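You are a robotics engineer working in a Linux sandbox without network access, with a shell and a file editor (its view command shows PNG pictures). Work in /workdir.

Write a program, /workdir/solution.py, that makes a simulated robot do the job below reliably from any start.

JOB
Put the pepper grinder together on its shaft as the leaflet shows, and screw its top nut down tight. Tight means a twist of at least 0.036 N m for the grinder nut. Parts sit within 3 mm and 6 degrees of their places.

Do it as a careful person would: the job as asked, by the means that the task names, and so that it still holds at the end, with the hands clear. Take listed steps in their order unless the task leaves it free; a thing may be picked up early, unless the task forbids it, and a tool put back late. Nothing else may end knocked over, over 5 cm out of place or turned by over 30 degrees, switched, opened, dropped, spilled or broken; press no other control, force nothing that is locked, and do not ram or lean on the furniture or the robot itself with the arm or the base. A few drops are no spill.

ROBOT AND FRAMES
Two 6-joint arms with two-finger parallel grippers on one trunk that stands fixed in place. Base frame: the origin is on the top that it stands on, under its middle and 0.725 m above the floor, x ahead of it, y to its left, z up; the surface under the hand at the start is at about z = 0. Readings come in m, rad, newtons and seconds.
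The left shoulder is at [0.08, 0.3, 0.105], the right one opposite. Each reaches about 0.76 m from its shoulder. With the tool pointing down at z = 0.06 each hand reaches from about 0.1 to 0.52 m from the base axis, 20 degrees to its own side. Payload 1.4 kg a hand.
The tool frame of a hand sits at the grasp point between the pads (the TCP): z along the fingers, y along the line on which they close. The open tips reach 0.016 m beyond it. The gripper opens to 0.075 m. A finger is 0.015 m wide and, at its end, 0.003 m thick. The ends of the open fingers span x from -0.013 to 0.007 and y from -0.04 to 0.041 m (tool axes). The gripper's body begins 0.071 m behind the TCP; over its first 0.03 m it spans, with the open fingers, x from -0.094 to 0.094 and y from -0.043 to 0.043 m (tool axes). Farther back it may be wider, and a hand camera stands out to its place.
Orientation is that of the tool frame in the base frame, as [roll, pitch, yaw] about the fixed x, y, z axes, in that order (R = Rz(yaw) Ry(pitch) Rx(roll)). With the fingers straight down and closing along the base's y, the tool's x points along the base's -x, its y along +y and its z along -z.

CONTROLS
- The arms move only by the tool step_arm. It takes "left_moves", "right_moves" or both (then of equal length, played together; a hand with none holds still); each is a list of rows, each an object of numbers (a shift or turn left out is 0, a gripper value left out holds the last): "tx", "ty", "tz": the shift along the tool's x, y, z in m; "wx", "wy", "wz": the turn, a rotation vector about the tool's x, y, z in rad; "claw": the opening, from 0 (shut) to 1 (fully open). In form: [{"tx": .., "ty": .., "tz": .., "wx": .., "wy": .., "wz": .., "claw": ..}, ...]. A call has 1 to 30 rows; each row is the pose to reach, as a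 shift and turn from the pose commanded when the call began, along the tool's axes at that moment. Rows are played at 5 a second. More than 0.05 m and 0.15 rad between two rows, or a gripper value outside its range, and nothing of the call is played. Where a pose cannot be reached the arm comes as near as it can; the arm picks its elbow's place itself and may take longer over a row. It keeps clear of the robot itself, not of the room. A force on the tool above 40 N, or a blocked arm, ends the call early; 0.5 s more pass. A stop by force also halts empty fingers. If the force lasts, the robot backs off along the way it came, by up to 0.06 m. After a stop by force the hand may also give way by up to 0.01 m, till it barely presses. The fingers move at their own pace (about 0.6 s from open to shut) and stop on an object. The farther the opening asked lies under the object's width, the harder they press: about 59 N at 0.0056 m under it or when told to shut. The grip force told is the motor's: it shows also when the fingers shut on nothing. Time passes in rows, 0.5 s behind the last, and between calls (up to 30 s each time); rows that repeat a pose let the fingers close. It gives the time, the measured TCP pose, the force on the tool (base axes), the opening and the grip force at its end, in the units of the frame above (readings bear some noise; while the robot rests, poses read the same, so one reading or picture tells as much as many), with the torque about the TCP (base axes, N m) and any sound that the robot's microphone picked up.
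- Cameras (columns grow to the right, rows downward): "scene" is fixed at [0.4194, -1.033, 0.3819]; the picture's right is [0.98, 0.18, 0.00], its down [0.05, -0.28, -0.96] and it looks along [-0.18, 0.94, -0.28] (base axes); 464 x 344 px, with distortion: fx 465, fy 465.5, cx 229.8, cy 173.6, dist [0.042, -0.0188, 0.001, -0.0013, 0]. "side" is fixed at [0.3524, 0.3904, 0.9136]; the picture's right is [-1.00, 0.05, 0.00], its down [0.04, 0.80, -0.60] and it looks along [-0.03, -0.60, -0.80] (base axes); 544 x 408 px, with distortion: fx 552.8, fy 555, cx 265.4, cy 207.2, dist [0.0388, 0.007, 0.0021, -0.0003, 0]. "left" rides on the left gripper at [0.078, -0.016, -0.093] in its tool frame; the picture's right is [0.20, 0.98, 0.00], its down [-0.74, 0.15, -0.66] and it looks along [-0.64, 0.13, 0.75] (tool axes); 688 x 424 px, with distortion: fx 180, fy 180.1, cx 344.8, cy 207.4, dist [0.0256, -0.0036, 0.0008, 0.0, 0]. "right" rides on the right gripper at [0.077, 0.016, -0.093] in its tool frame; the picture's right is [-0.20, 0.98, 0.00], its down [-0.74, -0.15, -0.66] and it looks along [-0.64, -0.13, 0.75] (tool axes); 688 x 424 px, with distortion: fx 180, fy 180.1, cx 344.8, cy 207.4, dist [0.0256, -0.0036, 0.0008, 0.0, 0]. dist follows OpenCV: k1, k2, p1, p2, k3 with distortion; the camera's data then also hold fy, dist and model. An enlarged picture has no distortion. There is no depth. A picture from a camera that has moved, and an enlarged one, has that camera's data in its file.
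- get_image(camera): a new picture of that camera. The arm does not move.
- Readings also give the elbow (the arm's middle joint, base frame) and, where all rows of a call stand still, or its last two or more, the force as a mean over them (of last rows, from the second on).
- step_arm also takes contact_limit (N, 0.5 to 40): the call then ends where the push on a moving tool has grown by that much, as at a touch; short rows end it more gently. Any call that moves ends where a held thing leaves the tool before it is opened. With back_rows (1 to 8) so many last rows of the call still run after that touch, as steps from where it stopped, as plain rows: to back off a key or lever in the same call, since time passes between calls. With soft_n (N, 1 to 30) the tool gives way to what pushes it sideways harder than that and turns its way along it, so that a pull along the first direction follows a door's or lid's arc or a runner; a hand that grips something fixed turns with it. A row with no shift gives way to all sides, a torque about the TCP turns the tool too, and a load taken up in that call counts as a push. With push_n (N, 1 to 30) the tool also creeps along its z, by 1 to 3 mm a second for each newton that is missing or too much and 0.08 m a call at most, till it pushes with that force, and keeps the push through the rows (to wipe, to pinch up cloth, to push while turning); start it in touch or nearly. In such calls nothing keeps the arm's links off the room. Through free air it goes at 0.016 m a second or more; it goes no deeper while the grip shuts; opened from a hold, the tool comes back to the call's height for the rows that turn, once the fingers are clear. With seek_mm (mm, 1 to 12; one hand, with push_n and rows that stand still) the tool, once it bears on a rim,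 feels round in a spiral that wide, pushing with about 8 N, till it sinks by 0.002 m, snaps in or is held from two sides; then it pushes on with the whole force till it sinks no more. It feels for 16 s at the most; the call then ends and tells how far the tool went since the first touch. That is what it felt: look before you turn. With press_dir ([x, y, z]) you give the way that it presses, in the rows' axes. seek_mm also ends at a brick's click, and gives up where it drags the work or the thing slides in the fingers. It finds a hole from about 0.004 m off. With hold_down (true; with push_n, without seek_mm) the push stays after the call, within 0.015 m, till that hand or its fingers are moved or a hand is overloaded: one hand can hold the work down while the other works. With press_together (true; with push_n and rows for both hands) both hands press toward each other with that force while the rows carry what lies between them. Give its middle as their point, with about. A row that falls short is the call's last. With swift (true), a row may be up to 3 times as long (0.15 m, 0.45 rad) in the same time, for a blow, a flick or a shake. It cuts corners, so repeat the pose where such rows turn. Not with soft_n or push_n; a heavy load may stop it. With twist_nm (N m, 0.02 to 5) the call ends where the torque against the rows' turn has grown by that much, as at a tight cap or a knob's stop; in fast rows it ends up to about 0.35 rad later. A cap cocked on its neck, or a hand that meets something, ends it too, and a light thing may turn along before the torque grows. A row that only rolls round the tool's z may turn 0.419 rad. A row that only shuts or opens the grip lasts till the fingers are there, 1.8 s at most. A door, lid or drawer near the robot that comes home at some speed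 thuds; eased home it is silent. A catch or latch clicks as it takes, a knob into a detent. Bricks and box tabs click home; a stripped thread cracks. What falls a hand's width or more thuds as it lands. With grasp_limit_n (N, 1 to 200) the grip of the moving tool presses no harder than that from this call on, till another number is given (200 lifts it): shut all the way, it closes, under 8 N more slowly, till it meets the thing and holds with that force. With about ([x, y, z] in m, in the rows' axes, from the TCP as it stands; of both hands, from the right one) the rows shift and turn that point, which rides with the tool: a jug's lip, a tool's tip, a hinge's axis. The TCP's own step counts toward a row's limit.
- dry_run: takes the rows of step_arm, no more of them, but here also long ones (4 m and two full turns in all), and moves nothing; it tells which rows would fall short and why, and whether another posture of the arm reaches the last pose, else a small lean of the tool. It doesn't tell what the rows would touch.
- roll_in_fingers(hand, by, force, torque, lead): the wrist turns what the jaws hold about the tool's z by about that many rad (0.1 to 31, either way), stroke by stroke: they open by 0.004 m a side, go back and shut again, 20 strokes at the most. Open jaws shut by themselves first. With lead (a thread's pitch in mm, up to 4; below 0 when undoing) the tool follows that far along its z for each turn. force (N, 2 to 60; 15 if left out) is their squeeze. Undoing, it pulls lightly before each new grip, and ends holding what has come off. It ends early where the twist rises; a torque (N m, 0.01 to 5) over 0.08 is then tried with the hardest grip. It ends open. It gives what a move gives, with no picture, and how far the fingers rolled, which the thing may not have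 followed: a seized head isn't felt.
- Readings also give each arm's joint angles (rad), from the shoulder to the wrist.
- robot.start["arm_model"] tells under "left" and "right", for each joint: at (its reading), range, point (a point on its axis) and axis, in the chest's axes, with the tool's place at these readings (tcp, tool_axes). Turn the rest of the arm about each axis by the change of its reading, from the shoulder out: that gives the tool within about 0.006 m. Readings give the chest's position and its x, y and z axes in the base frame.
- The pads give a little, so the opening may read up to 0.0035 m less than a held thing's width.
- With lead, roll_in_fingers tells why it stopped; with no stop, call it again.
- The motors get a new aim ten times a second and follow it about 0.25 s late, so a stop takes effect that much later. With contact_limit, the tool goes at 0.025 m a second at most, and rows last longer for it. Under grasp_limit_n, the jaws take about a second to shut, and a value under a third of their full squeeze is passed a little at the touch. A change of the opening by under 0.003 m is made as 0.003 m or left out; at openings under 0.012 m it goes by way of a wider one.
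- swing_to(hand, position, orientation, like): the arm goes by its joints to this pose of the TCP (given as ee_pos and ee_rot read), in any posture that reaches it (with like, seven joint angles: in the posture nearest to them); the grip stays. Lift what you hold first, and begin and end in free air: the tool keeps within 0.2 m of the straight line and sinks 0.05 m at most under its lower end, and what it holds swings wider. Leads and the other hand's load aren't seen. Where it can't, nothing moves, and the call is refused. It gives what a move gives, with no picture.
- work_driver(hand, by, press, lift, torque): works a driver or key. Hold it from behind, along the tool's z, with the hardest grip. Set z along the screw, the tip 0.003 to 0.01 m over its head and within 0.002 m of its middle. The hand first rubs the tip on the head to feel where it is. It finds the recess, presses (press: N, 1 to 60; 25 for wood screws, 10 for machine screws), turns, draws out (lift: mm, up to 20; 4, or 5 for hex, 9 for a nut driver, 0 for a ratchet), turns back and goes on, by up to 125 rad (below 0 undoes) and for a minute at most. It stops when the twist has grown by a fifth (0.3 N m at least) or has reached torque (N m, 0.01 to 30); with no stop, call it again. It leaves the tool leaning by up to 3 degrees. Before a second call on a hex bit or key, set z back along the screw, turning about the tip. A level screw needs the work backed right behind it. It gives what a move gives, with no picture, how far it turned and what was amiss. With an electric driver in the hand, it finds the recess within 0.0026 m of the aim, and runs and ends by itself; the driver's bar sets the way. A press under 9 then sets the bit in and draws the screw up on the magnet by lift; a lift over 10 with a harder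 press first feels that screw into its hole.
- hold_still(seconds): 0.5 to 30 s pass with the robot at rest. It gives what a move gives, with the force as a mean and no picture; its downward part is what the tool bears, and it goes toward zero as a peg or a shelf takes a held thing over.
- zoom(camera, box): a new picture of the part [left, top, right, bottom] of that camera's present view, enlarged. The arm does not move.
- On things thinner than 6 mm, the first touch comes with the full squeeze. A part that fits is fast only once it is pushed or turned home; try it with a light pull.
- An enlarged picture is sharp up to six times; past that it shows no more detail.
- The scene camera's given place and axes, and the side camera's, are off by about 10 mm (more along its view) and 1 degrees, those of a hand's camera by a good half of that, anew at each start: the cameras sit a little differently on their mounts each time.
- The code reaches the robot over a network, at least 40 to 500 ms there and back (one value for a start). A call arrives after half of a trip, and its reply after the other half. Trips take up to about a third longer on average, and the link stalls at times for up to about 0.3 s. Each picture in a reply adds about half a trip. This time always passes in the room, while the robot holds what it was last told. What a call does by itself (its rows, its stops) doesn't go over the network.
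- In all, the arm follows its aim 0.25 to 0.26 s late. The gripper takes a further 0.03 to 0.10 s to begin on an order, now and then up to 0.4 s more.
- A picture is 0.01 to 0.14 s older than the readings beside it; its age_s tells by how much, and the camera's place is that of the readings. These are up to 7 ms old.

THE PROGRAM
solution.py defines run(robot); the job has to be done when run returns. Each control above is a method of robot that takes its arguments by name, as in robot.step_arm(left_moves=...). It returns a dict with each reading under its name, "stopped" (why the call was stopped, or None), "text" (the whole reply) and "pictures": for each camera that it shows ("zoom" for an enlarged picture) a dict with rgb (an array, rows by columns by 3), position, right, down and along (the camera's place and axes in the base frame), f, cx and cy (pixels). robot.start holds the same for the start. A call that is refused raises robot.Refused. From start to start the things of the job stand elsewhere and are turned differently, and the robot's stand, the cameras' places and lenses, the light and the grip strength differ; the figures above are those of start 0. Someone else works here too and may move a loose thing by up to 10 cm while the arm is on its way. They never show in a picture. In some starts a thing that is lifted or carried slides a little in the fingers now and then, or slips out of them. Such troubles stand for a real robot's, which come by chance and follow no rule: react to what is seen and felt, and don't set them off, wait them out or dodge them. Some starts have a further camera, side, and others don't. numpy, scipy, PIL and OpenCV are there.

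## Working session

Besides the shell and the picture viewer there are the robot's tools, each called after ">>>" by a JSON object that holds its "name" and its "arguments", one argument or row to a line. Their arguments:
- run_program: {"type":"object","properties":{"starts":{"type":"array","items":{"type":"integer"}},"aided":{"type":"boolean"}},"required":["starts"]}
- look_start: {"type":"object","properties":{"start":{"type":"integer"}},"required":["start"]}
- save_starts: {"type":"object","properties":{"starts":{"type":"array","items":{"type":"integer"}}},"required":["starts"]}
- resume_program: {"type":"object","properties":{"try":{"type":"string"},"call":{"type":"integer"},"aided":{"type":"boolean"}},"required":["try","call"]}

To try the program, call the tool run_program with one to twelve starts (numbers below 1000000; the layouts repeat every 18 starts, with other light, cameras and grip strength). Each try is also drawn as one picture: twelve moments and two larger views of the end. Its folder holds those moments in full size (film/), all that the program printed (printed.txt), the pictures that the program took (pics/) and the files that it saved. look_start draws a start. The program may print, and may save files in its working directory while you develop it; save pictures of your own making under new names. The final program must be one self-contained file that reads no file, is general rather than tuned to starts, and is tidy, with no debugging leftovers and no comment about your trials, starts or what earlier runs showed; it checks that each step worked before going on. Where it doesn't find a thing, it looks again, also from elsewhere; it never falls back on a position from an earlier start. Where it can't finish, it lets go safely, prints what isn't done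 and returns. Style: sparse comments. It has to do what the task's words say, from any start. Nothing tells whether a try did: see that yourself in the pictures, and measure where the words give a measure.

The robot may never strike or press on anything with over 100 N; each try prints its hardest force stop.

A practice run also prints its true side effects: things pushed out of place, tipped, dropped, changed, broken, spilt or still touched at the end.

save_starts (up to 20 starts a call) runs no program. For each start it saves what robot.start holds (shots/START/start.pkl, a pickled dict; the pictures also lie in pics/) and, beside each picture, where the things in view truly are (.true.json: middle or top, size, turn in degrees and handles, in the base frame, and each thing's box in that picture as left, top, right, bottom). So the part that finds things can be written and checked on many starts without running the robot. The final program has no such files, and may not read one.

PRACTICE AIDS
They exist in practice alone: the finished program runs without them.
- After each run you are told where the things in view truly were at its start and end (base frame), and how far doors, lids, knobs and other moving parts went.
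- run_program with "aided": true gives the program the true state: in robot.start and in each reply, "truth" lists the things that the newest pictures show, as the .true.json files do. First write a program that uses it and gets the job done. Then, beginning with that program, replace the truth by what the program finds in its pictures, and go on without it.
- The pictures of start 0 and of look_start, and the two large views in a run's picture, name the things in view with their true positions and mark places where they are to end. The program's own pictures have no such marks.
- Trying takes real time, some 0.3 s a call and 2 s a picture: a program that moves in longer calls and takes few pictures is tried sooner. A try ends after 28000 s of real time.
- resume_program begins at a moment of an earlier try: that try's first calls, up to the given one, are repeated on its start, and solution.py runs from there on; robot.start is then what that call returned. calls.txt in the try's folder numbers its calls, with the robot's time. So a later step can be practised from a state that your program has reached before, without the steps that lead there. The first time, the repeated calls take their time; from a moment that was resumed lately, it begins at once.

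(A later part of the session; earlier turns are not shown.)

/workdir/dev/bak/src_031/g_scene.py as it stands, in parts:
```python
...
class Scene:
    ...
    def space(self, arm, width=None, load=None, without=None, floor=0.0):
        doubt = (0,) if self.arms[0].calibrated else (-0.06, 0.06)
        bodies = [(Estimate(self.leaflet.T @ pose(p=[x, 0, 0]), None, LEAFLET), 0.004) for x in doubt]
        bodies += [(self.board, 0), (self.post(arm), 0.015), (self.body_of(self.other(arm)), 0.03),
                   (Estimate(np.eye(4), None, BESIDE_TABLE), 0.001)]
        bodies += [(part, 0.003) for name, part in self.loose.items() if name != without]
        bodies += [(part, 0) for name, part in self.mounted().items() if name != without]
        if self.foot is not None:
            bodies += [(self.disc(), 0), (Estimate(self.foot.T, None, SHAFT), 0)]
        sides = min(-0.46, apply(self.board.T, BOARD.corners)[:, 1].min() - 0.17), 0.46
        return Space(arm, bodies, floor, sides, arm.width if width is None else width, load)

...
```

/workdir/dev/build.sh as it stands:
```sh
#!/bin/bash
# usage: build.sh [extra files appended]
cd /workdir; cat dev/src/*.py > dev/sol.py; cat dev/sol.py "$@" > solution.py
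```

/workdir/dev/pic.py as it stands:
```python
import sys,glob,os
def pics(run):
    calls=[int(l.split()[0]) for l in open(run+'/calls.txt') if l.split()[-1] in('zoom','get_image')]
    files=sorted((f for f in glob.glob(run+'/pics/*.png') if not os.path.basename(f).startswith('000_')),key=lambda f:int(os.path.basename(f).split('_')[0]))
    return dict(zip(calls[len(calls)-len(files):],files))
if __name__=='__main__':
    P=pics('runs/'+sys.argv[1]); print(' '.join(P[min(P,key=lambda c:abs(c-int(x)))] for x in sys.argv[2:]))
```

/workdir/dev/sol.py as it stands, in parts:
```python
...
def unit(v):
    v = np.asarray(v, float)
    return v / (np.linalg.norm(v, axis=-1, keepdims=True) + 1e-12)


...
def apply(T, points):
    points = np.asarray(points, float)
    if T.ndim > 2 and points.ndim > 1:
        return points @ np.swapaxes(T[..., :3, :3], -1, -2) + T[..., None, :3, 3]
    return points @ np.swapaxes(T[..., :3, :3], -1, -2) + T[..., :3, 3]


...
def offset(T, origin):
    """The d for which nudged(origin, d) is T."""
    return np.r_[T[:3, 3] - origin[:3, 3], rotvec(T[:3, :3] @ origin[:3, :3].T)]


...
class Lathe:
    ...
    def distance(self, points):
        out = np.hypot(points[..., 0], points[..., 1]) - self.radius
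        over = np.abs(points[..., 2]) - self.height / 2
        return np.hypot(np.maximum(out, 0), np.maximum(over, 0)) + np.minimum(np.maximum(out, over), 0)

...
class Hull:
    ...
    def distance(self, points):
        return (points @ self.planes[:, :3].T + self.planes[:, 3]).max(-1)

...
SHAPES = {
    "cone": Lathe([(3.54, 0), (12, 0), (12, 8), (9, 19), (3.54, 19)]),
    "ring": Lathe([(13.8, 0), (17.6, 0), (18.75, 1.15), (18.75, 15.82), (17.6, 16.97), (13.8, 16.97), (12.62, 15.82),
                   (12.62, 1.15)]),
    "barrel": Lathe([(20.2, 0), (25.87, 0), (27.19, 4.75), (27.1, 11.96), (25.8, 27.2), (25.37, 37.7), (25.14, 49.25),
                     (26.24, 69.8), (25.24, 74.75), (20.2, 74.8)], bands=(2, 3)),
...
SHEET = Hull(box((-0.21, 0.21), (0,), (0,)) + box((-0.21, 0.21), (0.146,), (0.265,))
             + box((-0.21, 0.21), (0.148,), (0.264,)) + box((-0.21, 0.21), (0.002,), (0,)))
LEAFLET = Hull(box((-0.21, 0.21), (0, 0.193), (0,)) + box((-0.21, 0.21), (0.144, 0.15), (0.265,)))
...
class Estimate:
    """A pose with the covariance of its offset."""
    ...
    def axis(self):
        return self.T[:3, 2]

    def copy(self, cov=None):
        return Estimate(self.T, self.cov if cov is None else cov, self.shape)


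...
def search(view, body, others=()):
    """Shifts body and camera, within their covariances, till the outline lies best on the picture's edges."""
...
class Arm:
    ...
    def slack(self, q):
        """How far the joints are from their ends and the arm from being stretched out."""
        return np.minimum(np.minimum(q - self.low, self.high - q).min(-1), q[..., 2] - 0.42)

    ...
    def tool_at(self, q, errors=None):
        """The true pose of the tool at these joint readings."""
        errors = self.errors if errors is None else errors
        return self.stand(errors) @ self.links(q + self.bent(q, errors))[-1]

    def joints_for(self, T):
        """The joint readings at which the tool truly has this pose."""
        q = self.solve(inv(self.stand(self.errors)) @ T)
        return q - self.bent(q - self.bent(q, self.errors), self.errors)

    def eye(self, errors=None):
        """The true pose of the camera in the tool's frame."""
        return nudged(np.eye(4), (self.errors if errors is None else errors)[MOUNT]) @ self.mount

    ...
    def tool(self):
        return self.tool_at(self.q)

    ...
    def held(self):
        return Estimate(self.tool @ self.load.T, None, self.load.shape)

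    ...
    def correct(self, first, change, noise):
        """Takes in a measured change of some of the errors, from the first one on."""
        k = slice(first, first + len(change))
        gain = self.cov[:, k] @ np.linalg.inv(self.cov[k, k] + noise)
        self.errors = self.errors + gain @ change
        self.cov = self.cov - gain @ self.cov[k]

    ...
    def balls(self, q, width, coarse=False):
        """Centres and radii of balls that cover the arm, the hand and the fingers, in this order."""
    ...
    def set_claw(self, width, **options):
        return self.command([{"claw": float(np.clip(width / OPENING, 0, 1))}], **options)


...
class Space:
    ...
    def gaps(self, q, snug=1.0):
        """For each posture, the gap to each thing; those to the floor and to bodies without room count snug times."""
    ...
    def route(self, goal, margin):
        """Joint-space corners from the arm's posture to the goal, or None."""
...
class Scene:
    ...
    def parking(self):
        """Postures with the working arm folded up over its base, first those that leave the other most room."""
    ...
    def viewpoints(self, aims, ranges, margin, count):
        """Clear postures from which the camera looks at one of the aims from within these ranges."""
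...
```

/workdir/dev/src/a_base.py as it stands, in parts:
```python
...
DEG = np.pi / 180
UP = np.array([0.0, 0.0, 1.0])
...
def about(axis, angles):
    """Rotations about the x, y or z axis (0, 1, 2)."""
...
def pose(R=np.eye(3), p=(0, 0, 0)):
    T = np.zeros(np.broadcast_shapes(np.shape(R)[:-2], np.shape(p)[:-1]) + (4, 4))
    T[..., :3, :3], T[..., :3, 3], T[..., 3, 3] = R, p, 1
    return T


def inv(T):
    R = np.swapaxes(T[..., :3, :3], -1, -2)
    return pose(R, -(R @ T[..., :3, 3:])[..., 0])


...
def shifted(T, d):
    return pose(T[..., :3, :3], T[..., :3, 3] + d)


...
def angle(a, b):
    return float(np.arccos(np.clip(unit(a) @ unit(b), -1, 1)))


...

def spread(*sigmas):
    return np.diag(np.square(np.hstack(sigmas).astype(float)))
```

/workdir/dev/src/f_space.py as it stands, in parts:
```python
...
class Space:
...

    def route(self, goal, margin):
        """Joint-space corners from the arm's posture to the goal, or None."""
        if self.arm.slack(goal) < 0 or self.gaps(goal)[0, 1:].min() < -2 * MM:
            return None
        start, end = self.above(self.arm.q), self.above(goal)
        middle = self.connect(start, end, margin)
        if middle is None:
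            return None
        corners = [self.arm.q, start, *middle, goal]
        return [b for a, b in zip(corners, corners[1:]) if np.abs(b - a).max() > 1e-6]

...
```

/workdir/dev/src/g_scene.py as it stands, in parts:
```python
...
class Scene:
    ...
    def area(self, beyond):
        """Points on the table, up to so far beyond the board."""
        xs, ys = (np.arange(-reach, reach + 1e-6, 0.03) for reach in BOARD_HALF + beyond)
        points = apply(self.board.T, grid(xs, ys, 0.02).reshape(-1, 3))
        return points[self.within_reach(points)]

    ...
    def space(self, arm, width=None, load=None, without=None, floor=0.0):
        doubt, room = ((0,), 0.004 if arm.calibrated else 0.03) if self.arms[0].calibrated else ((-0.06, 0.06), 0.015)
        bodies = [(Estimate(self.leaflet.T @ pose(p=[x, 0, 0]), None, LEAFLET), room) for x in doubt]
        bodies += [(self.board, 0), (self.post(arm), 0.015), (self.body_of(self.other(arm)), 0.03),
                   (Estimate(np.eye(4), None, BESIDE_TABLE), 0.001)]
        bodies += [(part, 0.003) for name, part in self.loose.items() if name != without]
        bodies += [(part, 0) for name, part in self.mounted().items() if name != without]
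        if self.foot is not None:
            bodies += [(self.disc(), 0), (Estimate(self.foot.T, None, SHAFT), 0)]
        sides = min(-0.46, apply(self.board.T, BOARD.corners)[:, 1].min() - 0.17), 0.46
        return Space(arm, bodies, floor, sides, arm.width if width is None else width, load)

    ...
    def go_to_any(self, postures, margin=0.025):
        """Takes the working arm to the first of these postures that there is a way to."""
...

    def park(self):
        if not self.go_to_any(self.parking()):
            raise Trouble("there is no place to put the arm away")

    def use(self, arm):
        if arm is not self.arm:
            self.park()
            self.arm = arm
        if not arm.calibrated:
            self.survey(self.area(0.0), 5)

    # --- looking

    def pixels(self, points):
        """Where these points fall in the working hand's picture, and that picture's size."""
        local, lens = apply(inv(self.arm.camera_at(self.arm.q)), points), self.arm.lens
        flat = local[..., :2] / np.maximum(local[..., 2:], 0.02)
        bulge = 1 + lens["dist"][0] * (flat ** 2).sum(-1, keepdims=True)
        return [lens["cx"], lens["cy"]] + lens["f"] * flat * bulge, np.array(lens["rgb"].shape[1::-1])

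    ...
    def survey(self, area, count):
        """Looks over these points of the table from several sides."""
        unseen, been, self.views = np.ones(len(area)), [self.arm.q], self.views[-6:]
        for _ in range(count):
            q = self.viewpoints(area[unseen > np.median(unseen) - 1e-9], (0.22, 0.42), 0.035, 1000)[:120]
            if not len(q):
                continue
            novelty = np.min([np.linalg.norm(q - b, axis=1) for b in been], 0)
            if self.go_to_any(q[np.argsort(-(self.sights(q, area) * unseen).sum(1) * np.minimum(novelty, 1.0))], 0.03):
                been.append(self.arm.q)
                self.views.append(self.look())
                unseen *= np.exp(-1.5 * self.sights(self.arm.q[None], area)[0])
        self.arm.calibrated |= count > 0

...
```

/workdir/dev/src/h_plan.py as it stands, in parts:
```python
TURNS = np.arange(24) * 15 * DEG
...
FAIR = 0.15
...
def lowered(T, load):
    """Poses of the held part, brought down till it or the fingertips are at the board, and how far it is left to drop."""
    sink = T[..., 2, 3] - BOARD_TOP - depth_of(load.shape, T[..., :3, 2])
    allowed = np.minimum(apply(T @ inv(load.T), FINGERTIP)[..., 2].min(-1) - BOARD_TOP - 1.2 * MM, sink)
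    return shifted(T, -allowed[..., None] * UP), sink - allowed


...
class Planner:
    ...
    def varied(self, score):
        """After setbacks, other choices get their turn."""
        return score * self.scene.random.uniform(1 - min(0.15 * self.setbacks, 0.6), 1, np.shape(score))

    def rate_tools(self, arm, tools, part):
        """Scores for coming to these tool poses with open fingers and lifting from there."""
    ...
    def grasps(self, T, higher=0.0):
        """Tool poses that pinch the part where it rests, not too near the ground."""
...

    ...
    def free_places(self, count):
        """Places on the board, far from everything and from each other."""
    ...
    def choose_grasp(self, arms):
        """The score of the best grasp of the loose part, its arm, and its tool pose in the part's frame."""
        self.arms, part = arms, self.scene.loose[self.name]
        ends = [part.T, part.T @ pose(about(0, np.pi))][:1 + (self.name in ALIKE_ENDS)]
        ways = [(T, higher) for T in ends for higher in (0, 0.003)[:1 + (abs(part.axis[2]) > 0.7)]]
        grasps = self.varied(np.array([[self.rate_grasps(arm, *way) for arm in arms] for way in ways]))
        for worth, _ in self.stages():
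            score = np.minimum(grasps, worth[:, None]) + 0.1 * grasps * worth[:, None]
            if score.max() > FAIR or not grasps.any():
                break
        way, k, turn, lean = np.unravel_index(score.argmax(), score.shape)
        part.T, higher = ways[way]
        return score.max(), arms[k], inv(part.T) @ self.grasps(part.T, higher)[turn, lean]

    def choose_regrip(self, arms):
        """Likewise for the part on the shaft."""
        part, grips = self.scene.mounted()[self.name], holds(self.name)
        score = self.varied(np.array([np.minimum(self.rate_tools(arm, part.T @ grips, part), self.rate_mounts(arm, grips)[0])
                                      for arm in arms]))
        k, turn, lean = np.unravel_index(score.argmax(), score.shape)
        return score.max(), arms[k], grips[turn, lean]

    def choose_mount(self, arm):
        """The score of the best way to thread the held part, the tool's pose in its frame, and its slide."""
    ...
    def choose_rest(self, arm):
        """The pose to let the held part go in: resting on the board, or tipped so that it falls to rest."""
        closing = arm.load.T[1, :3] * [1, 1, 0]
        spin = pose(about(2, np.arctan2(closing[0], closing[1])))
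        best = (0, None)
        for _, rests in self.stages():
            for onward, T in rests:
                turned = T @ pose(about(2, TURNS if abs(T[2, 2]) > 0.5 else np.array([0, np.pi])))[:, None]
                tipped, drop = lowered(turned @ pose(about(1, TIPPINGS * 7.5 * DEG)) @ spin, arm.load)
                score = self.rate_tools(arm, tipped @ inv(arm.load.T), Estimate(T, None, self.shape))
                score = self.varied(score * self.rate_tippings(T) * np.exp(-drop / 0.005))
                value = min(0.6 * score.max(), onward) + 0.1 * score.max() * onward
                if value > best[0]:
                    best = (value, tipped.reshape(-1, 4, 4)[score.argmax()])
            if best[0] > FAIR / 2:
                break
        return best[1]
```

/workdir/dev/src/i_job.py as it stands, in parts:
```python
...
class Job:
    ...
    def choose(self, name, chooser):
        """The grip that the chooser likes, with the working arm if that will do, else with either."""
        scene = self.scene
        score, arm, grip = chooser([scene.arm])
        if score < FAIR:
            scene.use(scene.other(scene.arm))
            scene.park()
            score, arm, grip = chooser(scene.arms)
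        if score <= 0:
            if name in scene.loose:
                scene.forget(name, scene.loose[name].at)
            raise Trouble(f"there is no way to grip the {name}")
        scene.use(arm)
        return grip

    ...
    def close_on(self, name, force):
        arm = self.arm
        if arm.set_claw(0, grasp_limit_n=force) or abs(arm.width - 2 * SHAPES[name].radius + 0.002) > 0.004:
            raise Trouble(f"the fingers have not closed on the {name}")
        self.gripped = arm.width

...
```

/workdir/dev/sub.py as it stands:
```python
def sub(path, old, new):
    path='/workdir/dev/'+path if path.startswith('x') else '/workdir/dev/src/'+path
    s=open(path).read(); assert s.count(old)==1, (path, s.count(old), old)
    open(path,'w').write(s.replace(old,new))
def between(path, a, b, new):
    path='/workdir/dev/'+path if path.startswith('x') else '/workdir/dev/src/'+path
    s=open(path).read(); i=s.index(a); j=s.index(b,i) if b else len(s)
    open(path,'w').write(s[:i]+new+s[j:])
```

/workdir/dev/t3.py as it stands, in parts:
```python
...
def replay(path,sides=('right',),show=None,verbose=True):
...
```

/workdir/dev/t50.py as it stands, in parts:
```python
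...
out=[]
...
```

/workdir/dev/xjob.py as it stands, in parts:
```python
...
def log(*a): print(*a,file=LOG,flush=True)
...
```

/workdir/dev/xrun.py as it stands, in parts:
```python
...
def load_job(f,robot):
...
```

```bash
cd /workdir && cat > /tmp/e.py <<'E'
exec(open('/workdir/dev/sub.py').read())
import re,glob
sub('a_base.py','''def spread(*sigmas):''','''def best_of(tries):
    """The tuple with the highest first item."""
    return max(tries, key=lambda found: found[0])


def spread(*sigmas):''')
for f in glob.glob('/workdir/dev/src/[b-z]*.py'):
    s=open(f).read(); t=re.sub(r'max\((\w+), key=lambda (\w+): \2\[0\]\)',r'best_of(\1)',s); open(f,'w').write(t)
sub('h_plan.py','''        way, k, turn, lean = np.unravel_index(score.argmax(), score.shape)
''','''        if not score.any():
            return self.choose_makeshift(arms)
        way, k, turn, lean = np.unravel_index(score.argmax(), score.shape)
''')
sub('h_plan.py','''    def choose_regrip(self, arms):''','''    def choose_makeshift(self, arms):
        """Likewise for any grip at all that lifts the part out of a tight spot."""
        part = self.scene.loose[self.name]
        tools = self.grasps(pose(about(2, np.arctan2(part.axis[1], part.axis[0])), part.at))
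        square = 0.006 + 0.004 * np.cos(4 * TURNS[:, None])
        score = self.varied(np.array([square * self.rate_tools(arm, tools, part) for arm in arms]))
        k, turn, lean = np.unravel_index(score.argmax(), score.shape)
        return score.max(), arms[k], inv(part.T) @ tools[turn, lean]

    def choose_regrip(self, arms):''')
sub('h_plan.py','''            if best[0] > FAIR / 2:
                break
        return best[1]
''','''            if best[0] > FAIR / 2:
                break
        for place in self.free_places(0 if best[0] else 6):
            for T in lowered(pose(about(2, TURNS) @ arm.held.T[:3, :3], place), arm.load)[0]:
                score = self.rate_tools(arm, T[None] @ inv(arm.load.T), Estimate(T, None, self.shape))
                best = best_of([best, (self.varied(score[0]), T)])
        return best[1]
''')
sub('i_job.py','''        arm = self.arm
        if arm.set_claw(0, grasp_limit_n=force) or abs(arm.width - 2 * SHAPES[name].radius + 0.002) > 0.004:
''','''        arm, sizes = self.arm, np.array([2 * SHAPES[name].radius, SHAPES[name].height])
        if arm.set_claw(0, grasp_limit_n=force) or np.abs(arm.width + 0.002 - sizes).min() > 0.004:
''')
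E
python /tmp/e.py && bash dev/build.sh dev/xjob.py dev/xrun.py && python dev/lint.py; grep -n "key=lambda" dev/src/*.py
cat > /tmp/t.py <<'E'
exec(open('/workdir/dev/replay.py').read())
for f in ('runs/030_start227/state_1275.pkl','runs/031_start62/state_0405.pkl'):
    job=load_job(f,None); sc=job.scene; pl=job.planners['collar']; pl.setbacks=0; part=sc.loose['collar']; t0=time.time()
    s,arm,g=pl.choose_grasp(sc.arms); T=part.T@g; print(s,arm.side,'closing vs axis %.0f'%(angle(T[:3,1],part.axis)/DEG),'lean %.0f'%(angle(T[:3,2],-UP)/DEG))
    sc.arm=arm; arm.q=arm.joints_for(shifted(T,.04*UP)); arm.load=Estimate(inv(g),None,part.shape); del sc.loose['collar']
    print(pl.choose_mount(arm)[0]); P=pl.choose_rest(arm); print(P[:3,3],P[:3,2],time.time()-t0)
E
python /tmp/t.py
```

```text
undefined []
unused []
unread attrs []
unknown attrs ['Refused', 'as_matrix', 'as_rotvec', 'choice', 'default_rng', 'dijkstra', 'equations', 'from_euler', 'from_matrix', 'from_rotvec', 'get_image', 'neighbors', 'simplices', 'start', 'step_arm', 'uniform']
lines 2150 long []
dev/src/a_base.py:105:    return max(tries, key=lambda found: found[0])
dev/src/g1_find.py:106:    for _, T in sorted(guesses, key=lambda guess: -guess[0]):
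dev/src/g_scene.py:112:        names = sorted(self.stack, key=lambda name: name in doubtful)
dev/src/g_scene.py:396:            best = max(found, key=lambda n: found[n][1])
0.0 right closing vs axis 90 lean 180
0.0
[ 0.24 -0.2   0.02] [ 0.8  -0.46  0.38] 5.260199785232544
0.01 left closing vs axis 0 lean 30
0.0
[ 0.2  -0.03  0.02] [0.87 0.5  0.  ] 4.495222330093384
```

```bash
cd /workdir && cat > /tmp/res.py <<'E'

RESUME='/workdir/runs/031_start62/state_0377.pkl'
_lj=load_job
def load_job(f,r):
    job=_lj(f,r); right,left=job.scene.arms; left.cov[:2,:2]+=np.eye(2)*.015**2
    left.correct(0,right.errors[:2]-left.errors[:2],spread(.018,.005)); return job
E
bash dev/build.sh dev/xjob.py dev/xrun.py /tmp/res.py
```

```text
(no output)
```

>>> {"name": "resume_program", "arguments": {
  "try": "031_start62",
  "call": 377,
  "aided": true
}}

```text
start 62: the program ran to its end; ended at 1185 s after 405 calls; force stops 0; side effects: none; picture: runs/032_start62/film.png
truly, at the start (base frame, m): grinding cone middle [0.161, -0.145, 0.022], turned -63.0 degrees; grinding ring middle [0.344, -0.228, 0.021], turned 166.0 degrees; grinder barrel middle [0.229, -0.014, 0.05], turned 17.0 degrees; shaft guide middle [0.217, -0.197, 0.02], turned 57.0 degrees; drive collar middle [0.379, 0.02, 0.008], turned -47.0 degrees; grinder head middle [0.497, -0.179, 0.028], turned -1.0 degrees; grinder nut middle [0.278, -0.349, 0.009], turned 21.0 degrees; grinder foot middle [0.297, -0.127, 0.08], turned -45.0 degrees; grinder board middle [0.29, -0.134, 0.006], turned -45.0 degrees; grinder leaflet middle [0.492, 0.068, 0.133], turned -47.0 degrees
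truly, at the end (base frame, m): grinding cone middle [0.299, -0.121, 0.036], turned -61.0 degrees; grinding ring middle [0.299, -0.122, 0.035], turned 118.0 degrees; grinder barrel middle [0.298, -0.122, 0.063], turned -73.0 degrees; shaft guide middle [0.298, -0.121, 0.1], turned 84.0 degrees; drive collar middle [0.298, -0.121, 0.116], turned -39.0 degrees; grinder head middle [0.298, -0.121, 0.123], turned -28.0 degrees; grinder nut middle [0.299, -0.121, 0.147], turned 20.0 degrees; utility room door lever middle [0.381, 0.585, 0.296], turned to -0.0 degrees (shut 0.0, open 40.0); grinder leaflet middle [0.483, 0.065, 0.133], turned -44.0 degrees
truly, parts that move: utility room door lever turns from 0 (shut) to 40 (open) degrees: -0 at the start, -0 to -0 on the way, -0 at the end
The grinder is put together and its nut is tight.
```

```bash
cd /workdir && head -24 runs/032_start62/log.txt | cut -c1-200; cat > /tmp/t.py <<'E'
exec(open('/workdir/dev/replay.py').read())
job=load_job('runs/031_start62/state_0377.pkl',None); sc=job.scene; pl=job.planners['collar']
pl.choose_grasp([sc.arm]); q=sc.parking(); c=sc.way().route(q[0],.025); print(sc.arm.q,c)
path=[sc.arm.q]+c
for a,b in zip(path,path[1:]):
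    Q=np.linspace(a,b,9); C,r=sc.arm.balls(Q,sc.arm.width); d=LEAFLET.distance(apply(inv(sc.leaflet.T),C))-r
    print(np.round(d.min(1)*1e3),d.argmin(1), sc.arm.tool_at(b)[:3,3])
l=sc.arms[1]; C,r=l.balls(l.q,l.width); d=LEAFLET.distance(apply(inv(sc.leaflet.T),C))-r; print('left',d.min(),d.argmin(),l.errors[:6],apply(inv(sc.leaflet.T),l.tool[:3,3]))
l2=load_job('runs/031_start62/state_0405.pkl',None).scene.arms[1]; C,r=l2.balls(l.q,l.width); d=LEAFLET.distance(apply(inv(sc.leaflet.T),C))-r; print('left true',d.min(),d.argmin(),apply(inv(sc.leaflet.T),l2.tool_at(l.q)[:3,3]))
E
python /tmp/t.py; ls runs/032_start62; sed -n '376,384p' runs/032_start62/calls.txt
```

```text
 377 == step collar right  missing [] clock 523 real 395 cpu 1
   MOVED 379 grinder leaflet [0.492, 0.068, 0.133] [0.483, 0.065, 0.133] 0
 382   look 0.83/131 [-2.   -5.87 -0.95 -2.26 -1.08 -1.09]
 384   look 0.82/156 [ 2.73  6.43 -1.18 -0.11 -0.4   0.08]
 386   look 0.83/131 [-1.61  2.22  0.98 -0.8   0.78 -0.1 ]
 391   grip left lean -40
 397   track collar 0.70 moved [-0.   0.   0.2] err [-0.5  0.3  0.1]
 399   track collar 0.73 moved [-0.8 -1.8 -0.3] err [-1.2 -1.5 -0.1]
 404   closed 15.8 33 N
 406    load 0.74/1 d[-1.4 -0.5 -0.1] 0.5deg
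 406 == step collar left load missing [] clock 570 real 429 cpu 4
 406   mount score 0.00 lean -11 slide 0
 406   rest (array([ 174.6 , -164.39,   19.88]), array([-0.26, -0.97,  0.  ]))
 412    load 0.65/1 d[-0.3  0.1  0.3] 0.5deg
 420 == step collar left  missing ['collar'] clock 593 real 480 cpu 10
 433   found collar [ 174.1  -164.33   19.86] tilt 90 err [ 0.71  0.4  -0.14] | truth [0.17, -0.14, 0.02] y165.0 t90 share 0.75
 433 == step collar left  missing [] clock 608 real 496 cpu 16
 433   grip left lean -45
 438   track collar 0.57 moved [-0.4  0.2  0.1] err [ 0.3  0.6 -0. ]
 440   track collar 0.58 moved [-0.4 -0.3 -0.4] err [-0.1  0.2 -0.4]
 445   closed 14.6 34 N
 447    load 0.60/27 d[ 1.9  0.3 -2.4] 0.9deg
 447 == step collar left load missing [] clock 628 real 517 cpu 21
 447   mount score 0.00 lean -44 slide 0
[0.6  0.25 1.5  1.17 0.42 0.96] [array([-0.42, -0.26,  1.21,  1.01,  0.  ,  0.  ])]
[144. 166. 197. 234. 279. 328. 382. 386. 387.] [93 95 95 95 95 95 95  0  0] [ 0.35 -0.46  0.43]
left -0.0016868646087934615 87 [0. 0. 0. 0. 0. 0.] [-0.25  0.2   0.13]
left true -0.017005971657238293 87 [-0.23  0.19  0.13]
calls.txt
data.pkl
ev_0396.pkl
ev_0398.pkl
ev_0437.pkl
ev_0439.pkl
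ev_0478.pkl
ev_0480.pkl
ev_0492.pkl
ev_0500.pkl
ev_0516.pkl
ev_0524.pkl
ev_0526.pkl
ev_0536.pkl
ev_0540.pkl
ev_0548.pkl
ev_0551.pkl
ev_0554.pkl
ev_0568.pkl
ev_0578.pkl
ev_0580.pkl
ev_0592.pkl
ev_0596.pkl
ev_0601.pkl
ev_0608.pkl
ev_0615.pkl
ev_0617.pkl
ev_0777.pkl
film
film.png
log.txt
o_0447_collar_30.jpg
o_0447_collar_37.jpg
o_0447_collar_38.jpg
o_0447_collar_39.jpg
o_0447_collar_40.jpg
o_0447_collar_42.jpg
o_0447_collar_43.jpg
o_0447_collar_44.jpg
o_0571_head_25.jpg
o_0571_head_27.jpg
o_0588_nut_26.jpg
o_0588_nut_32.jpg
o_0588_nut_34.jpg
o_0588_nut_35.jpg
o_0588_nut_43.jpg
o_0593_nut_28.jpg
o_0593_nut_29.jpg
o_0593_nut_33.jpg
o_0593_nut_35.jpg
o_0593_nut_37.jpg
o_0593_nut_38.jpg
o_0597_nut_32.jpg
o_0597_nut_35.jpg
o_0597_nut_36.jpg
o_0597_nut_41.jpg
o_0602_nut_28.jpg
o_0602_nut_32.jpg
o_0602_nut_41.jpg
pics
printed.txt
solution.py
state_0377.pkl
state_0406.pkl
state_0420.pkl
state_0433.pkl
state_0447.pkl
state_0461.pkl
state_0473.pkl
state_0488.pkl
state_0516.pkl
state_0519.pkl
state_0533.pkl
state_0568.pkl
state_0571.pkl
state_0588.pkl
state_0608.pkl
state_0777.pkl
376 522.8 s get_image
377 523.3 s zoom
378 527.5 s step_arm
379 530.7 s step_arm
380 533.1 s step_arm
381 535.4 s step_arm
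382 535.5 s get_image
383 537.9 s step_arm
384 538.0 s get_image
```

```bash
cd /workdir && cat > /tmp/e.py <<'E'
exec(open('/workdir/dev/sub.py').read())
sub('g_scene.py','''        bodies = [(Estimate(self.leaflet.T @ pose(p=[x, 0, 0]), None, LEAFLET), room) for x in doubt]
''','''        bodies = [(Estimate(self.leaflet.T @ pose(p=[x, 0, 0]), None, shape), room) for x in doubt for shape in (LEAFLET, SHEET)]
''')
E
python /tmp/e.py && bash dev/build.sh dev/xjob.py dev/xrun.py && python dev/lint.py
cat > dev/t56.py <<'E'
"""can the uncalibrated arms leave their start postures, and how near do they pass the sheet?"""
exec(open('/workdir/dev/replay.py').read())
seen=set()
for d in sorted(glob.glob('runs/02[0689]_*')+glob.glob('runs/03[01]_*'),reverse=True):
    lay=int(d.split('start')[1])%18; f=sorted(glob.glob(d+'/state_*.pkl'))[0]
    if lay in seen: continue
    seen.add(lay); line='%2d %s'%(lay,d[5:])
    for k in (0,1):
        sc=load_job(f,None).scene; r,l=sc.arms
        if k: l.cov[:2,:2]+=np.eye(2)*.015**2; l.correct(0,r.errors[:2]-l.errors[:2],spread(.018,.005)); r.q=sc.parking()[0]; sc.arm=l
        else: r.q=l.q.copy(); r.calibrated=False
        a=sc.arm; G=[]; t0=time.time()
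        def drive(cs):
            for c in cs:
                C,rr=a.balls(np.linspace(a.q,c,30),a.width); G.append((SHEET.distance(apply(inv(sc.leaflet.T),C))-rr).min(1)); a.q=c
        sc.drive=drive; sc.look=lambda:None; sc.survey(sc.area(.07*(1-k)),3)
        line+=' | %s views %d'%(a.side,len(sc.views))+(' start %.0f min %.0f'%(G[0][0]*1e3,np.min(G)*1e3) if G else '')+' %.0fs'%(time.time()-t0)
    print(line,flush=True)
E
python dev/t56.py | sort -n
```

```text
undefined []
unused []
unread attrs []
unknown attrs ['Refused', 'as_matrix', 'as_rotvec', 'choice', 'default_rng', 'dijkstra', 'equations', 'from_euler', 'from_matrix', 'from_rotvec', 'get_image', 'neighbors', 'simplices', 'start', 'step_arm', 'uniform']
lines 2150 long []
 0 030_start216 | right views 3 start 188 min 188 0s | left views 0 11s
 1 030_start217 | right views 3 start 177 min 177 0s | left views 0 11s
 2 030_start218 | right views 3 start 181 min 181 0s | left views 0 10s
 3 029_start201 | right views 3 start 304 min 198 0s | left views 3 start -5 min -5 0s
 4 031_start58 | right views 3 start 219 min 219 0s | left views 0 9s
 5 030_start221 | right views 3 start 203 min 203 0s | left views 0 11s
 6 029_start204 | right views 3 start 458 min 279 0s | left views 3 start 54 min 54 0s
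 7 030_start223 | right views 3 start 231 min 231 0s | left views 0 10s
 8 031_start62 | right views 3 start 202 min 202 0s | left views 0 12s
 9 031_start63 | right views 3 start 205 min 205 0s | left views 3 start 69 min 62 0s
10 030_start226 | right views 3 start 200 min 200 0s | left views 3 start 54 min 54 0s
11 031_start65 | right views 3 start 77 min 77 0s | left views 3 start 114 min 114 0s
12 029_start210 | right views 3 start 235 min 235 0s | left views 0 10s
13 031_start31 | right views 3 start 451 min 249 0s | left views 3 start 45 min 45 0s
14 029_start212 | right views 3 start 456 min 314 0s | left views 0 0s
15 031_start15 | right views 3 start 220 min 220 0s | left views 0 10s
16 026_start88 | right views 3 start 229 min 229 0s | left views 3 start 131 min 86 0s
17 031_start17 | right views 3 start 460 min 233 0s | left views 3 start 30 min 30 0s
```

```bash
cd /workdir && cat > /tmp/t.py <<'E'
exec(open('/workdir/dev/replay.py').read())
np.set_printoptions(precision=0)
seen=set()
for d in sorted(glob.glob('runs/02[0689]_*')+glob.glob('runs/03[01]_*'),reverse=True):
    lay=int(d.split('start')[1])%18; f=sorted(glob.glob(d+'/state_*.pkl'))[0]
    if lay in seen: continue
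    seen.add(lay)
    sc=load_job(f,None).scene; r,l=sc.arms
    l.cov[:2,:2]+=np.eye(2)*.015**2; l.correct(0,r.errors[:2]-l.errors[:2],spread(.018,.005)); r.q=sc.parking()[0]; sc.arm=l
    print('%2d'%lay,sc.way().gaps(l.q)[0]*1e3,'tool in leaflet',apply(inv(sc.leaflet.T),l.tool[:3,3])*1e3,'vp',len(sc.viewpoints(sc.area(0),(.22,.42),.035,1000)))
E
python /tmp/t.py | sort -n
```

```text
 0 [-35.  96.  80. -13.   1. 220. 219. 439.  30.] tool in leaflet [-296.  193.  131.] vp 28
 1 [-34.  -8.  79.  -2.   8. 215. 229. 481. -79.] tool in leaflet [-307.  205.  132.] vp 30
 2 [-35.  90.  80. -33.  -2. 210. 219. 442.  24.] tool in leaflet [-269.  184.  131.] vp 28
 3 [-32. 103.  46. -29. -35. 136. 213. 429.  44.] tool in leaflet [-319.   74.  135.] vp 30
 4 [-56.  73.  79. -35. -18. 171. 220. 438.   5.] tool in leaflet [-288.  159.  111.] vp 32
 5 [-31.  95.  80.  -3.  14. 216. 218. 436.  30.] tool in leaflet [-325.  195.  135.] vp 29
 6 [-32. 121.  91.  24.  24. 106. 209. 414.  65.] tool in leaflet [-50. -37. 135.] vp 31
 7 [-33.  94.  79. -46. -22. 180. 220. 439.  28.] tool in leaflet [-258.  163.  134.] vp 36
 8 [-33. 121.  79. -51.  -9. 213. 219. 447.  50.] tool in leaflet [-236.  183.  133.] vp 34
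 9 [-29.  99.  84.  47.  39. 212. 219. 433.  35.] tool in leaflet [-389.  194.  137.] vp 25
10 [-33.  90.  81.  17.  24. 218. 219. 459.  25.] tool in leaflet [-359.  200.  133.] vp 26
11 [-32. 125.  80.  83.  84. 140. 219. 463.  54.] tool in leaflet [-296. -127.  134.] vp 38
12 [-39. 101.  80. -25.  -5. 182. 219. 443.  35.] tool in leaflet [-299.  174.  128.] vp 32
13 [-31. 111.  86.  14.  15. 107. 211. 432.  56.] tool in leaflet [-75. -26. 135.] vp 28
14 [-39. 101.  58. -14. -14.  99. 209. 430.  66.] tool in leaflet [-53.   0. 129.] vp 0
15 [-31.  76.  79.   2.  11. 210. 219. 433.  10.] tool in leaflet [-332.  186.  135.] vp 28
16 [-49. 102.  82. 101. 101. 167. 218. 434.  36.] tool in leaflet [-455.  149.  117.] vp 36
17 [-33. 104.  86.   0.   0. 106. 213. 440.  43.] tool in leaflet [-26. -33. 134.] vp 23
```

```bash
cd /workdir && cat > /tmp/e.py <<'E'
exec(open('/workdir/dev/sub.py').read())
between('g_scene.py','''        doubt, room = ((0,)''','''        bodies += [(self.board, 0)''','''        doubt = (0,) if self.arms[0].calibrated else (-0.06, 0.06)
        bodies = [(Estimate(self.leaflet.T @ pose(p=[x, 0, 0]), None, shape), 0.004) for x in doubt for shape in (LEAFLET, SHEET)]
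''')
sub('f_space.py','''    def route(self, goal, margin):''','''    def way_out(self, margin):
        """Short steps, none of them downward, by which the arm gains room till it has this margin."""
        random, steps = np.random.default_rng(0), [self.arm.q]
        for _ in range(12):
            near = steps[-1] + np.r_[np.zeros((1, 6)), 0.08 * unit(random.normal(size=(299, 6)))]
            gaps = self.gaps(near)
            sound = (gaps[:, 0] >= min(gaps[0, 0], 0)) & (self.arm.slack(near) >= min(self.arm.slack(near[0]), 0.05))
            room = np.where(sound, gaps[:, 1:].min(1), -1)
            if room[0] > margin or not room.argmax():
                break
            steps.append(near[room.argmax()])
        return steps[1:]

    def route(self, goal, margin):''')
between('g_scene.py','''    def park(self):''','''    # --- looking''','''    def park(self):
        self.go_to_any(self.parking())

    def use(self, arm):
        if arm is not self.arm:
            self.park()
            self.arm = arm
        if not arm.calibrated:
            self.drive(self.way().way_out(0.04))
            self.survey(self.area(0.0), 5)

''')
sub('g_scene.py','self.arm.calibrated |= count > 0','self.arm.calibrated |= len(been) > 2')
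sub('i_job.py','chooser(scene.arms)','chooser([arm for arm in scene.arms if arm.calibrated])')
E
python /tmp/e.py && bash dev/build.sh dev/xjob.py dev/xrun.py && python dev/lint.py
sed -i 's/sc.survey(sc.area(.07\*(1-k)),3)/sc.use(a) if k else sc.survey(sc.area(.07),3)/' dev/t56.py; python dev/t56.py | sort -n
cat > /tmp/t.py <<'E'
exec(open('/workdir/dev/replay.py').read())
np.set_printoptions(precision=0)
for d in sorted(glob.glob('runs/02[0689]_*')+glob.glob('runs/03[01]_*')):
    sc=load_job(sorted(glob.glob(d+'/state_*.pkl'))[0],None).scene; l=sc.arms[1]; o=offset(l.tool,l.reading)*[1e3,1e3,1e3,57,57,57]
    if np.linalg.norm(o[:3])>25: print(d,o)
E
python /tmp/t.py
```

```text
undefined []
unused []
unread attrs []
unknown attrs ['Refused', 'as_matrix', 'as_rotvec', 'choice', 'default_rng', 'dijkstra', 'equations', 'from_euler', 'from_matrix', 'from_rotvec', 'get_image', 'neighbors', 'simplices', 'start', 'step_arm', 'uniform']
lines 2163 long []
 0 030_start216 | right views 3 start 188 min 188 0s | left views 5 start 31 min 25 3s
 1 030_start217 | right views 3 start 177 min 177 0s | left views 5 start 38 min -10 1s
 2 030_start218 | right views 3 start 181 min 181 0s | left views 0 start 28 min 17 19s
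 3 029_start201 | right views 3 start 304 min 198 0s | left views 5 start -5 min -5 1s
 4 031_start58 | right views 3 start 219 min 219 0s | left views 0 start 12 min 8 16s
 5 030_start221 | right views 3 start 203 min 203 0s | left views 5 start 44 min 19 2s
 6 029_start204 | right views 3 start 458 min 279 0s | left views 5 start 54 min 54 0s
 7 030_start223 | right views 3 start 231 min 231 0s | left views 5 start 8 min 7 1s
 8 031_start62 | right views 3 start 202 min 202 0s | left views 5 start 21 min 20 2s
 9 031_start63 | right views 3 start 205 min 205 0s | left views 5 start 69 min 43 0s
10 030_start226 | right views 3 start 200 min 200 0s | left views 5 start 54 min 43 0s
11 031_start65 | right views 3 start 77 min 77 0s | left views 5 start 114 min 114 0s
12 029_start210 | right views 3 start 235 min 235 0s | left views 5 start 25 min 22 2s
13 031_start31 | right views 3 start 451 min 249 0s | left views 5 start 45 min 40 0s
14 029_start212 | right views 3 start 456 min 314 0s | left views 4 start 14 min 14 1s
15 031_start15 | right views 3 start 220 min 220 0s | left views 5 start 41 min 24 2s
16 026_start88 | right views 3 start 229 min 229 0s | left views 5 start 131 min 90 0s
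17 031_start17 | right views 3 start 460 min 233 0s | left views 5 start 30 min 30 0s
```

```bash
cd /workdir && cat > /tmp/e.py <<'E'
exec(open('/workdir/dev/sub.py').read())
between('f_space.py','''    def way_out''','''    def route(self''','''    def way_out(self, margin):
        """Short steps by which the arm gains room, till it has this margin."""
        random, steps = np.random.default_rng(0), [self.arm.q]
        for _ in range(12):
            near = steps[-1] + np.r_[np.zeros((1, 6)), 0.08 * unit(random.normal(size=(599, 6)))]
            gaps, slack = self.gaps(near), self.arm.slack(near)
            sound = (gaps >= np.minimum(gaps[0], margin / 2)).all(1) & (slack >= min(slack[0], 0.05))
            room = np.where(sound, gaps[:, 1:].min(1), -1)
            if room[0] > margin or not room.argmax():
                break
            steps.append(near[room.argmax()])
        return steps[1:]

''')
E
python /tmp/e.py && bash dev/build.sh dev/xjob.py dev/xrun.py && python dev/lint.py; python dev/t56.py | sort -n | cut -d'|' -f1,3
```

```text
undefined []
unused []
unread attrs []
unknown attrs ['Refused', 'as_matrix', 'as_rotvec', 'choice', 'default_rng', 'dijkstra', 'equations', 'from_euler', 'from_matrix', 'from_rotvec', 'get_image', 'neighbors', 'simplices', 'start', 'step_arm', 'uniform']
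lines 2163 long []
 0 030_start216 | left views 5 start 31 min 19 2s
 1 030_start217 | left views 5 start 38 min 18 2s
 2 030_start218 | left views 5 start 28 min 21 2s
 3 029_start201 | left views 5 start -5 min -5 1s
 4 031_start58 | left views 0 start 12 min 12 16s
 5 030_start221 | left views 5 start 44 min 27 2s
 6 029_start204 | left views 5 start 54 min 54 0s
 7 030_start223 | left views 0 start 8 min 4 19s
 8 031_start62 | left views 5 start 21 min 19 3s
 9 031_start63 | left views 5 start 69 min 43 0s
10 030_start226 | left views 5 start 54 min 34 1s
11 031_start65 | left views 5 start 114 min 114 0s
12 029_start210 | left views 5 start 25 min 20 2s
13 031_start31 | left views 5 start 45 min 40 0s
14 029_start212 | left views 4 start 14 min 14 1s
15 031_start15 | left views 5 start 41 min 20 3s
16 026_start88 | left views 5 start 131 min 90 0s
17 031_start17 | left views 5 start 30 min 30 1s
```

```bash
cd /workdir && grep -h SOUND runs/02[5-9]_*/log.txt runs/03*/log.txt | sed 's/.*\[//' | sed 's/[0-9.]\+/N/g' | sort | uniq -c | sort -rn | head; for r in 031_start17 031_start31; do grep "nut gap\|turn \|bear" runs/$r/log.txt | tail -22 | cut -c1-150; echo; done
```

```text
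 797   turn {'twist_nm': 0.03} rows 24 hand 137  pinch moved [ 0.3 -1.8 -1. ]
 799   nut gap 0.09 [0.72, 0.78] | nut z0.147 rel -114 foot [0.355, 0.069] y-9.0 t0
 801   nut gap -0.51 [0.71, 0.76] | nut z0.147 rel -114 foot [0.355, 0.069] y-9.0 t0
 805   turn {'twist_nm': 0.03} rows 24 hand 21 FELT pinch moved [ 0.5  0.9 -0.2]
 807   nut gap -0.17 [0.76, 0.74] | nut z0.147 rel -124 foot [0.356, 0.07] y-11.0 t0
 809   nut gap -0.63 [0.79, 0.77] | nut z0.147 rel -124 foot [0.356, 0.07] y-11.0 t0
 813   bear 4.0 None pinch moved [-0.3 -0.6 -0.9] F [2.6, -4.6, 4.4] [-0.7, 3.3, 1.1]
 814   turn {'twist_nm': 0.07} rows 12 hand 27  pinch moved [ 1.4  0.7 -0.3]
 815   bear -4.0 None pinch moved [0.1 0.1 0.6] F [2.1, -2.4, 1.8] [1.9, -2.3, 0.0]
 817   nut gap -0.10 [0.76, 0.74] | nut z0.147 rel -115 foot [0.356, 0.068] y-23.0 t0
 819   nut gap -0.48 [0.78, 0.75] | nut z0.147 rel -115 foot [0.356, 0.068] y-23.0 t0
 823   bear 4.5 None pinch moved [-0.1  0.3 -0.9] F [0.7, 0.0, -0.3] [-2.1, 2.9, 1.9]
 824   turn {'twist_nm': 0.07} rows 12 hand 26  pinch moved [ 1.3 -0.5 -0.6]
 825   bear -4.5 None pinch moved [0.4 0.2 1. ] F [1.2, -1.7, 3.7] [1.0, -1.9, -0.3]
 827   nut gap -0.21 [0.76, 0.76] | nut z0.147 rel -128 foot [0.357, 0.068] y-27.0 t0
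 829   nut gap -0.45 [0.77, 0.7] | nut z0.147 rel -128 foot [0.357, 0.068] y-27.0 t0
 833   bear 5.0 None pinch moved [-0.4 -0.2 -0.8] F [-1.8, 3.6, 0.0] [0.4, 0.9, 2.4]
 834   turn {'twist_nm': 0.07} rows 12 hand 6 FELT pinch moved [0.8 0.5 0.5]
 836   nut gap -0.55 [0.76, 0.68] | nut z0.147 rel -134 foot [0.357, 0.068] y-27.0 t0
 840   bear 5.5 None pinch moved [-0.5 -0.6 -1. ] F [0.3, 0.5, 0.2] [-0.4, 0.4, 3.7]
 841   turn {'twist_nm': 0.07} rows 12 hand 4 FELT pinch moved [1.  0.1 0.8]
 843   nut gap -0.06 [0.73, 0.73] | nut z0.147 rel -138 foot [0.357, 0.068] y-27.0 t0

 685   nut gap 0.98 [0.78, 0.78] | nut z0.149 rel 177 foot [0.456, 0.071] y-13.0 t0
 689   turn {'twist_nm': 0.03} rows 21 hand 120  pinch moved [ 1.1  0.2 -0.7]
 691   nut gap 1.11 [0.78, 0.84] | nut z0.149 rel 59 foot [0.458, 0.072] y-15.0 t0
 693   nut gap 0.70 [0.8, 0.76] | nut z0.149 rel 59 foot [0.458, 0.072] y-15.0 t0
 697   turn {'twist_nm': 0.03} rows 21 hand 120  pinch moved [ 1.2  0.3 -0.8]
 699   nut gap 0.80 [0.8, 0.84] | nut z0.148 rel -61 foot [0.458, 0.072] y-16.0 t0
 701   nut gap 0.42 [0.77, 0.78] | nut z0.148 rel -61 foot [0.458, 0.072] y-16.0 t0
 705   turn {'twist_nm': 0.03} rows 21 hand 120  pinch moved [ 0.2 -0.5 -1.2]
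 707   nut gap 0.41 [0.82, 0.85] | nut z0.148 rel -179 foot [0.459, 0.072] y-17.0 t0
 709   nut gap 0.07 [0.75, 0.76] | nut z0.148 rel -179 foot [0.459, 0.072] y-17.0 t0
 713   turn {'twist_nm': 0.03} rows 21 hand 120  pinch moved [ 1.6 -0.4 -0.6]
 715   nut gap 0.10 [0.79, 0.84] | nut z0.148 rel 63 foot [0.46, 0.072] y-19.0 t0
 717   nut gap -0.33 [0.79, 0.77] | nut z0.148 rel 63 foot [0.46, 0.072] y-19.0 t0
 721   turn {'twist_nm': 0.03} rows 21 hand 37 FELT pinch moved [ 0.3  1.2 -0.1]
 723   nut gap -0.19 [0.83, 0.84] | nut z0.147 rel 28 foot [0.46, 0.072] y-20.0 t0
 725   nut gap -0.51 [0.77, 0.78] | nut z0.147 rel 28 foot [0.46, 0.072] y-20.0 t0
 728   bear 4.0 None pinch moved [-0.4  0.1 -0.9] F [-6.6, 5.9, -1.5] [2.6, -2.5, 5.9]
 729   turn {'twist_nm': 0.07} rows 12 hand 19 FELT pinch moved [0.5 0.5 0.2]
 731   nut gap -0.22 [0.8, 0.85] | nut z0.147 rel 16 foot [0.46, 0.072] y-19.0 t0
 735   bear 4.5 None pinch moved [-0.3 -0.7 -1.1] F [1.2, -1.1, -0.2] [1.3, -0.3, 3.7]
 736   turn {'twist_nm': 0.07} rows 12 hand 3 FELT pinch moved [0.8 0.3 0.7]
 738   nut gap -0.28 [0.82, 0.82] | nut z0.147 rel 14 foot [0.46, 0.072] y-18.0 t0
```

```bash
cd /workdir && python - <<'E'
import glob,re
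for d in sorted(glob.glob('runs/02[689]_*')+glob.glob('runs/03*')):
    L=[l for l in open(d+'/log.txt') if 'nut gap' in l or ' turn ' in l]; out=[]; prev=None; pend=None
    for l in L:
        if 'nut gap' in l:
            m=re.search(r'rel (\S+) foot .* y(\S+) t',l); cur=(float(m[1]),float(m[2])); w=lambda x:(x+180)%360-180
            if prev is not None:
                nut=-w(sum(cur)-sum(prev)); foot=-w(cur[1]-prev[1])
                if pend: out.append((pend,'%s>n%.0f,f%.0f'%(pend,nut,foot)))
                elif abs(nut)>2 or abs(foot)>2: out.append(('b','back>n%.0f,f%.0f'%(nut,foot)))
            prev,pend=cur,None
        else:
            m=re.search(r': (\S+)} rows \d+ hand (\S+) (FELT)?',l); pend={'0.2':'r','0.03':'s','0.07':'T'}[m[1]]+m[2]+('!' if m[3] else '')
    k=[i for i,(p,_) in enumerate(out) if p[0]=='T']
    if k: print(d[5:].replace('_start',':'),' '.join(o for _,o in out[k[0]-2:]))
E
```

```text
Traceback (most recent call last):
  File "<stdin>", line 13, in <module>
TypeError: 'NoneType' object is not subscriptable
```

```bash
cd /workdir && cat > dev/t57.py <<'E'
"""hand turn vs true nut and foot turn in the last strokes"""
import glob,re,sys
for d in sys.argv[1:]:
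    L=[l for l in open(d+'/log.txt') if 'nut gap' in l or '  turn {' in l]; out=[]; prev=None; pend=None
    for l in L:
        if 'nut gap' in l:
            m=re.search(r'rel (\S+) foot .* y(\S+) t',l); cur=(float(m[1]),float(m[2])); w=lambda x:(x+180)%360-180
            if prev is not None:
                nut=-w(sum(cur)-sum(prev))+0; foot=-w(cur[1]-prev[1])+0
                if pend: out.append((pend,'%s>n%.0f,f%.0f'%(pend,nut,foot)))
                elif abs(nut)>2 or abs(foot)>2: out.append(('b','back>n%.0f,f%.0f'%(nut,foot)))
            prev,pend=cur,None
        else:
            m=re.search(r': (\S+)} rows \d+ hand (\S+) (FELT)?',l); pend={'0.2':'r','0.03':'s','0.07':'T'}.get(m[1],'?')+m[2]+('!' if m[3] else '')
    k=[i for i,(p,_) in enumerate(out) if p[0]=='T']
    if k: print(d[5:].replace('_start',':'),' '.join(o for _,o in out[k[0]-2:]))
E
python dev/t57.py runs/02[689]_* runs/03*
```

```text
026:85 s120>n121,f4 s42!>n42,f2 T13!>n15,f-2 T5!>n-1,f-1
026:88 s126>n126,f0 s107!>n111,f1 T9!>n7,f0 T5!>n1,f0
026:89 s143>n143,f1 s117!>n111,f17 T6!>n6,f0 T1!>n2,f0
026:90 s143>n135,f5 s17!>n18,f4 T27!>n11,f1 T27>n11,f5 T20!>n7,f7 T1!>n0,f0
026:91 s137>n133,f7 s12!>n12,f1 T11!>n15,f-1 T2!>n0,f-1
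026:92 s137>n134,f1 s29!>n13,f2 T27>n17,f3 T16!>n20,f8 T1!>n0,f0
026:97 s137>n140,f0 s14!>n2,f2 T14!>n9,f0 T4!>n3,f0
028:100 s138>n134,f0 s14!>n20,f0 T19!>n3,f0 T4!>n1,f0
028:101 s137>n135,f1 s21!>n21,f1 T20!>n9,f0 T2!>n1,f-2
028:104 s91>n90,f0 s32!>n34,f-1 T11!>n0,f-1 T2!>n1,f-1
028:105 s126>n126,f0 s56!>n55,f0 T6!>n8,f0 T6!>n5,f0
028:107 s143>n144,f1 s107!>n106,f3 T9!>n14,f-1 T1!>n1,f-1
028:114 s120>n120,f0 s88!>n91,f0 T27>n-3,f9 T16!>n20,f-2 T2!>n3,f0
028:96 s114>n115,f1 s74!>n81,f7 T11!>n6,f1 T3!>n-5,f3
029:201 s137>n137,f3 s96!>n87,f10 T27>n12,f8 T11!>n10,f0 T1!>n1,f-1
029:202 s137>n136,f-3 s12!>n11,f0 T7!>n7,f0 T13!>n3,f0
029:204 s114>n112,f1 s26!>n25,f0 T27>n17,f3 T3!>n3,f0 T2!>n1,f-1
029:206 s132>n133,f1 s104!>n103,f3 T13!>n13,f0 T4!>n4,f0
029:207 s126>n126,f0 s59!>n60,f0 T12!>n12,f1 T1!>n1,f0
029:210 s143>n143,f5 s70!>n69,f3 T9!>n13,f-1 T1!>n1,f0
029:211 s126>n125,f2 s105!>n101,f1 T27>n20,f6 T3!>n2,f0 T2!>n0,f-1
029:212 s109>n137,f1 s2!>n0,f-1 T3!>n1,f-1 T4!>n0,f-1
030:216 s137>n139,f0 s13!>n12,f2 T4!>n4,f0 T1!>n1,f0
030:217 s137>n137,f1 s8!>n3,f0 T19!>n7,f1 T4!>n2,f-1
030:218 s143>n138,f0 s21!>n22,f0 T20!>n8,f0 T2!>n4,f-1
030:221 s131>n131,f1 s65!>n58,f3 T15!>n14,f0 T2!>n3,f0
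030:226 s137>n138,f1 s42!>n40,f0 T8!>n9,f-1 T3!>n2,f-1
030:233 s137>n138,f2 s24!>n23,f0 T10!>n-3,f1 T27>n-5,f10 T27>n17,f6 T27>n8,f2 T15!>n14,f0 T1!>n1,f-1
031:15 s126>n125,f0 s63!>n59,f1 T7!>n7,f0 T3!>n2,f0
031:17 s137>n135,f1 s21!>n12,f2 T27>n3,f12 T26>n17,f4 T6!>n6,f0 T4!>n4,f0
031:26 s131>n133,f1 s122!>n111,f1 T3!>n4,f1 T1!>n3,f0
031:31 s120>n120,f2 s37!>n36,f1 T19!>n11,f-1 T3!>n1,f-1
031:58 s138>n136,f0 s12!>n12,f0 T8!>n6,f0 T2!>n1,f-1
031:63 s126>n125,f1 s66!>n66,f3 T11!>n13,f-1 T5!>n5,f0
031:65 s137>n136,f1 s130!>n124,f3 T27>n22,f2 T6!>n9,f0 T1!>n-1,f-1
032:62 s131>n130,f1 s113!>n112,f1 T15!>n4,f3 T27>n11,f7 T11!>n7,f1 T2!>n3,f-1
```

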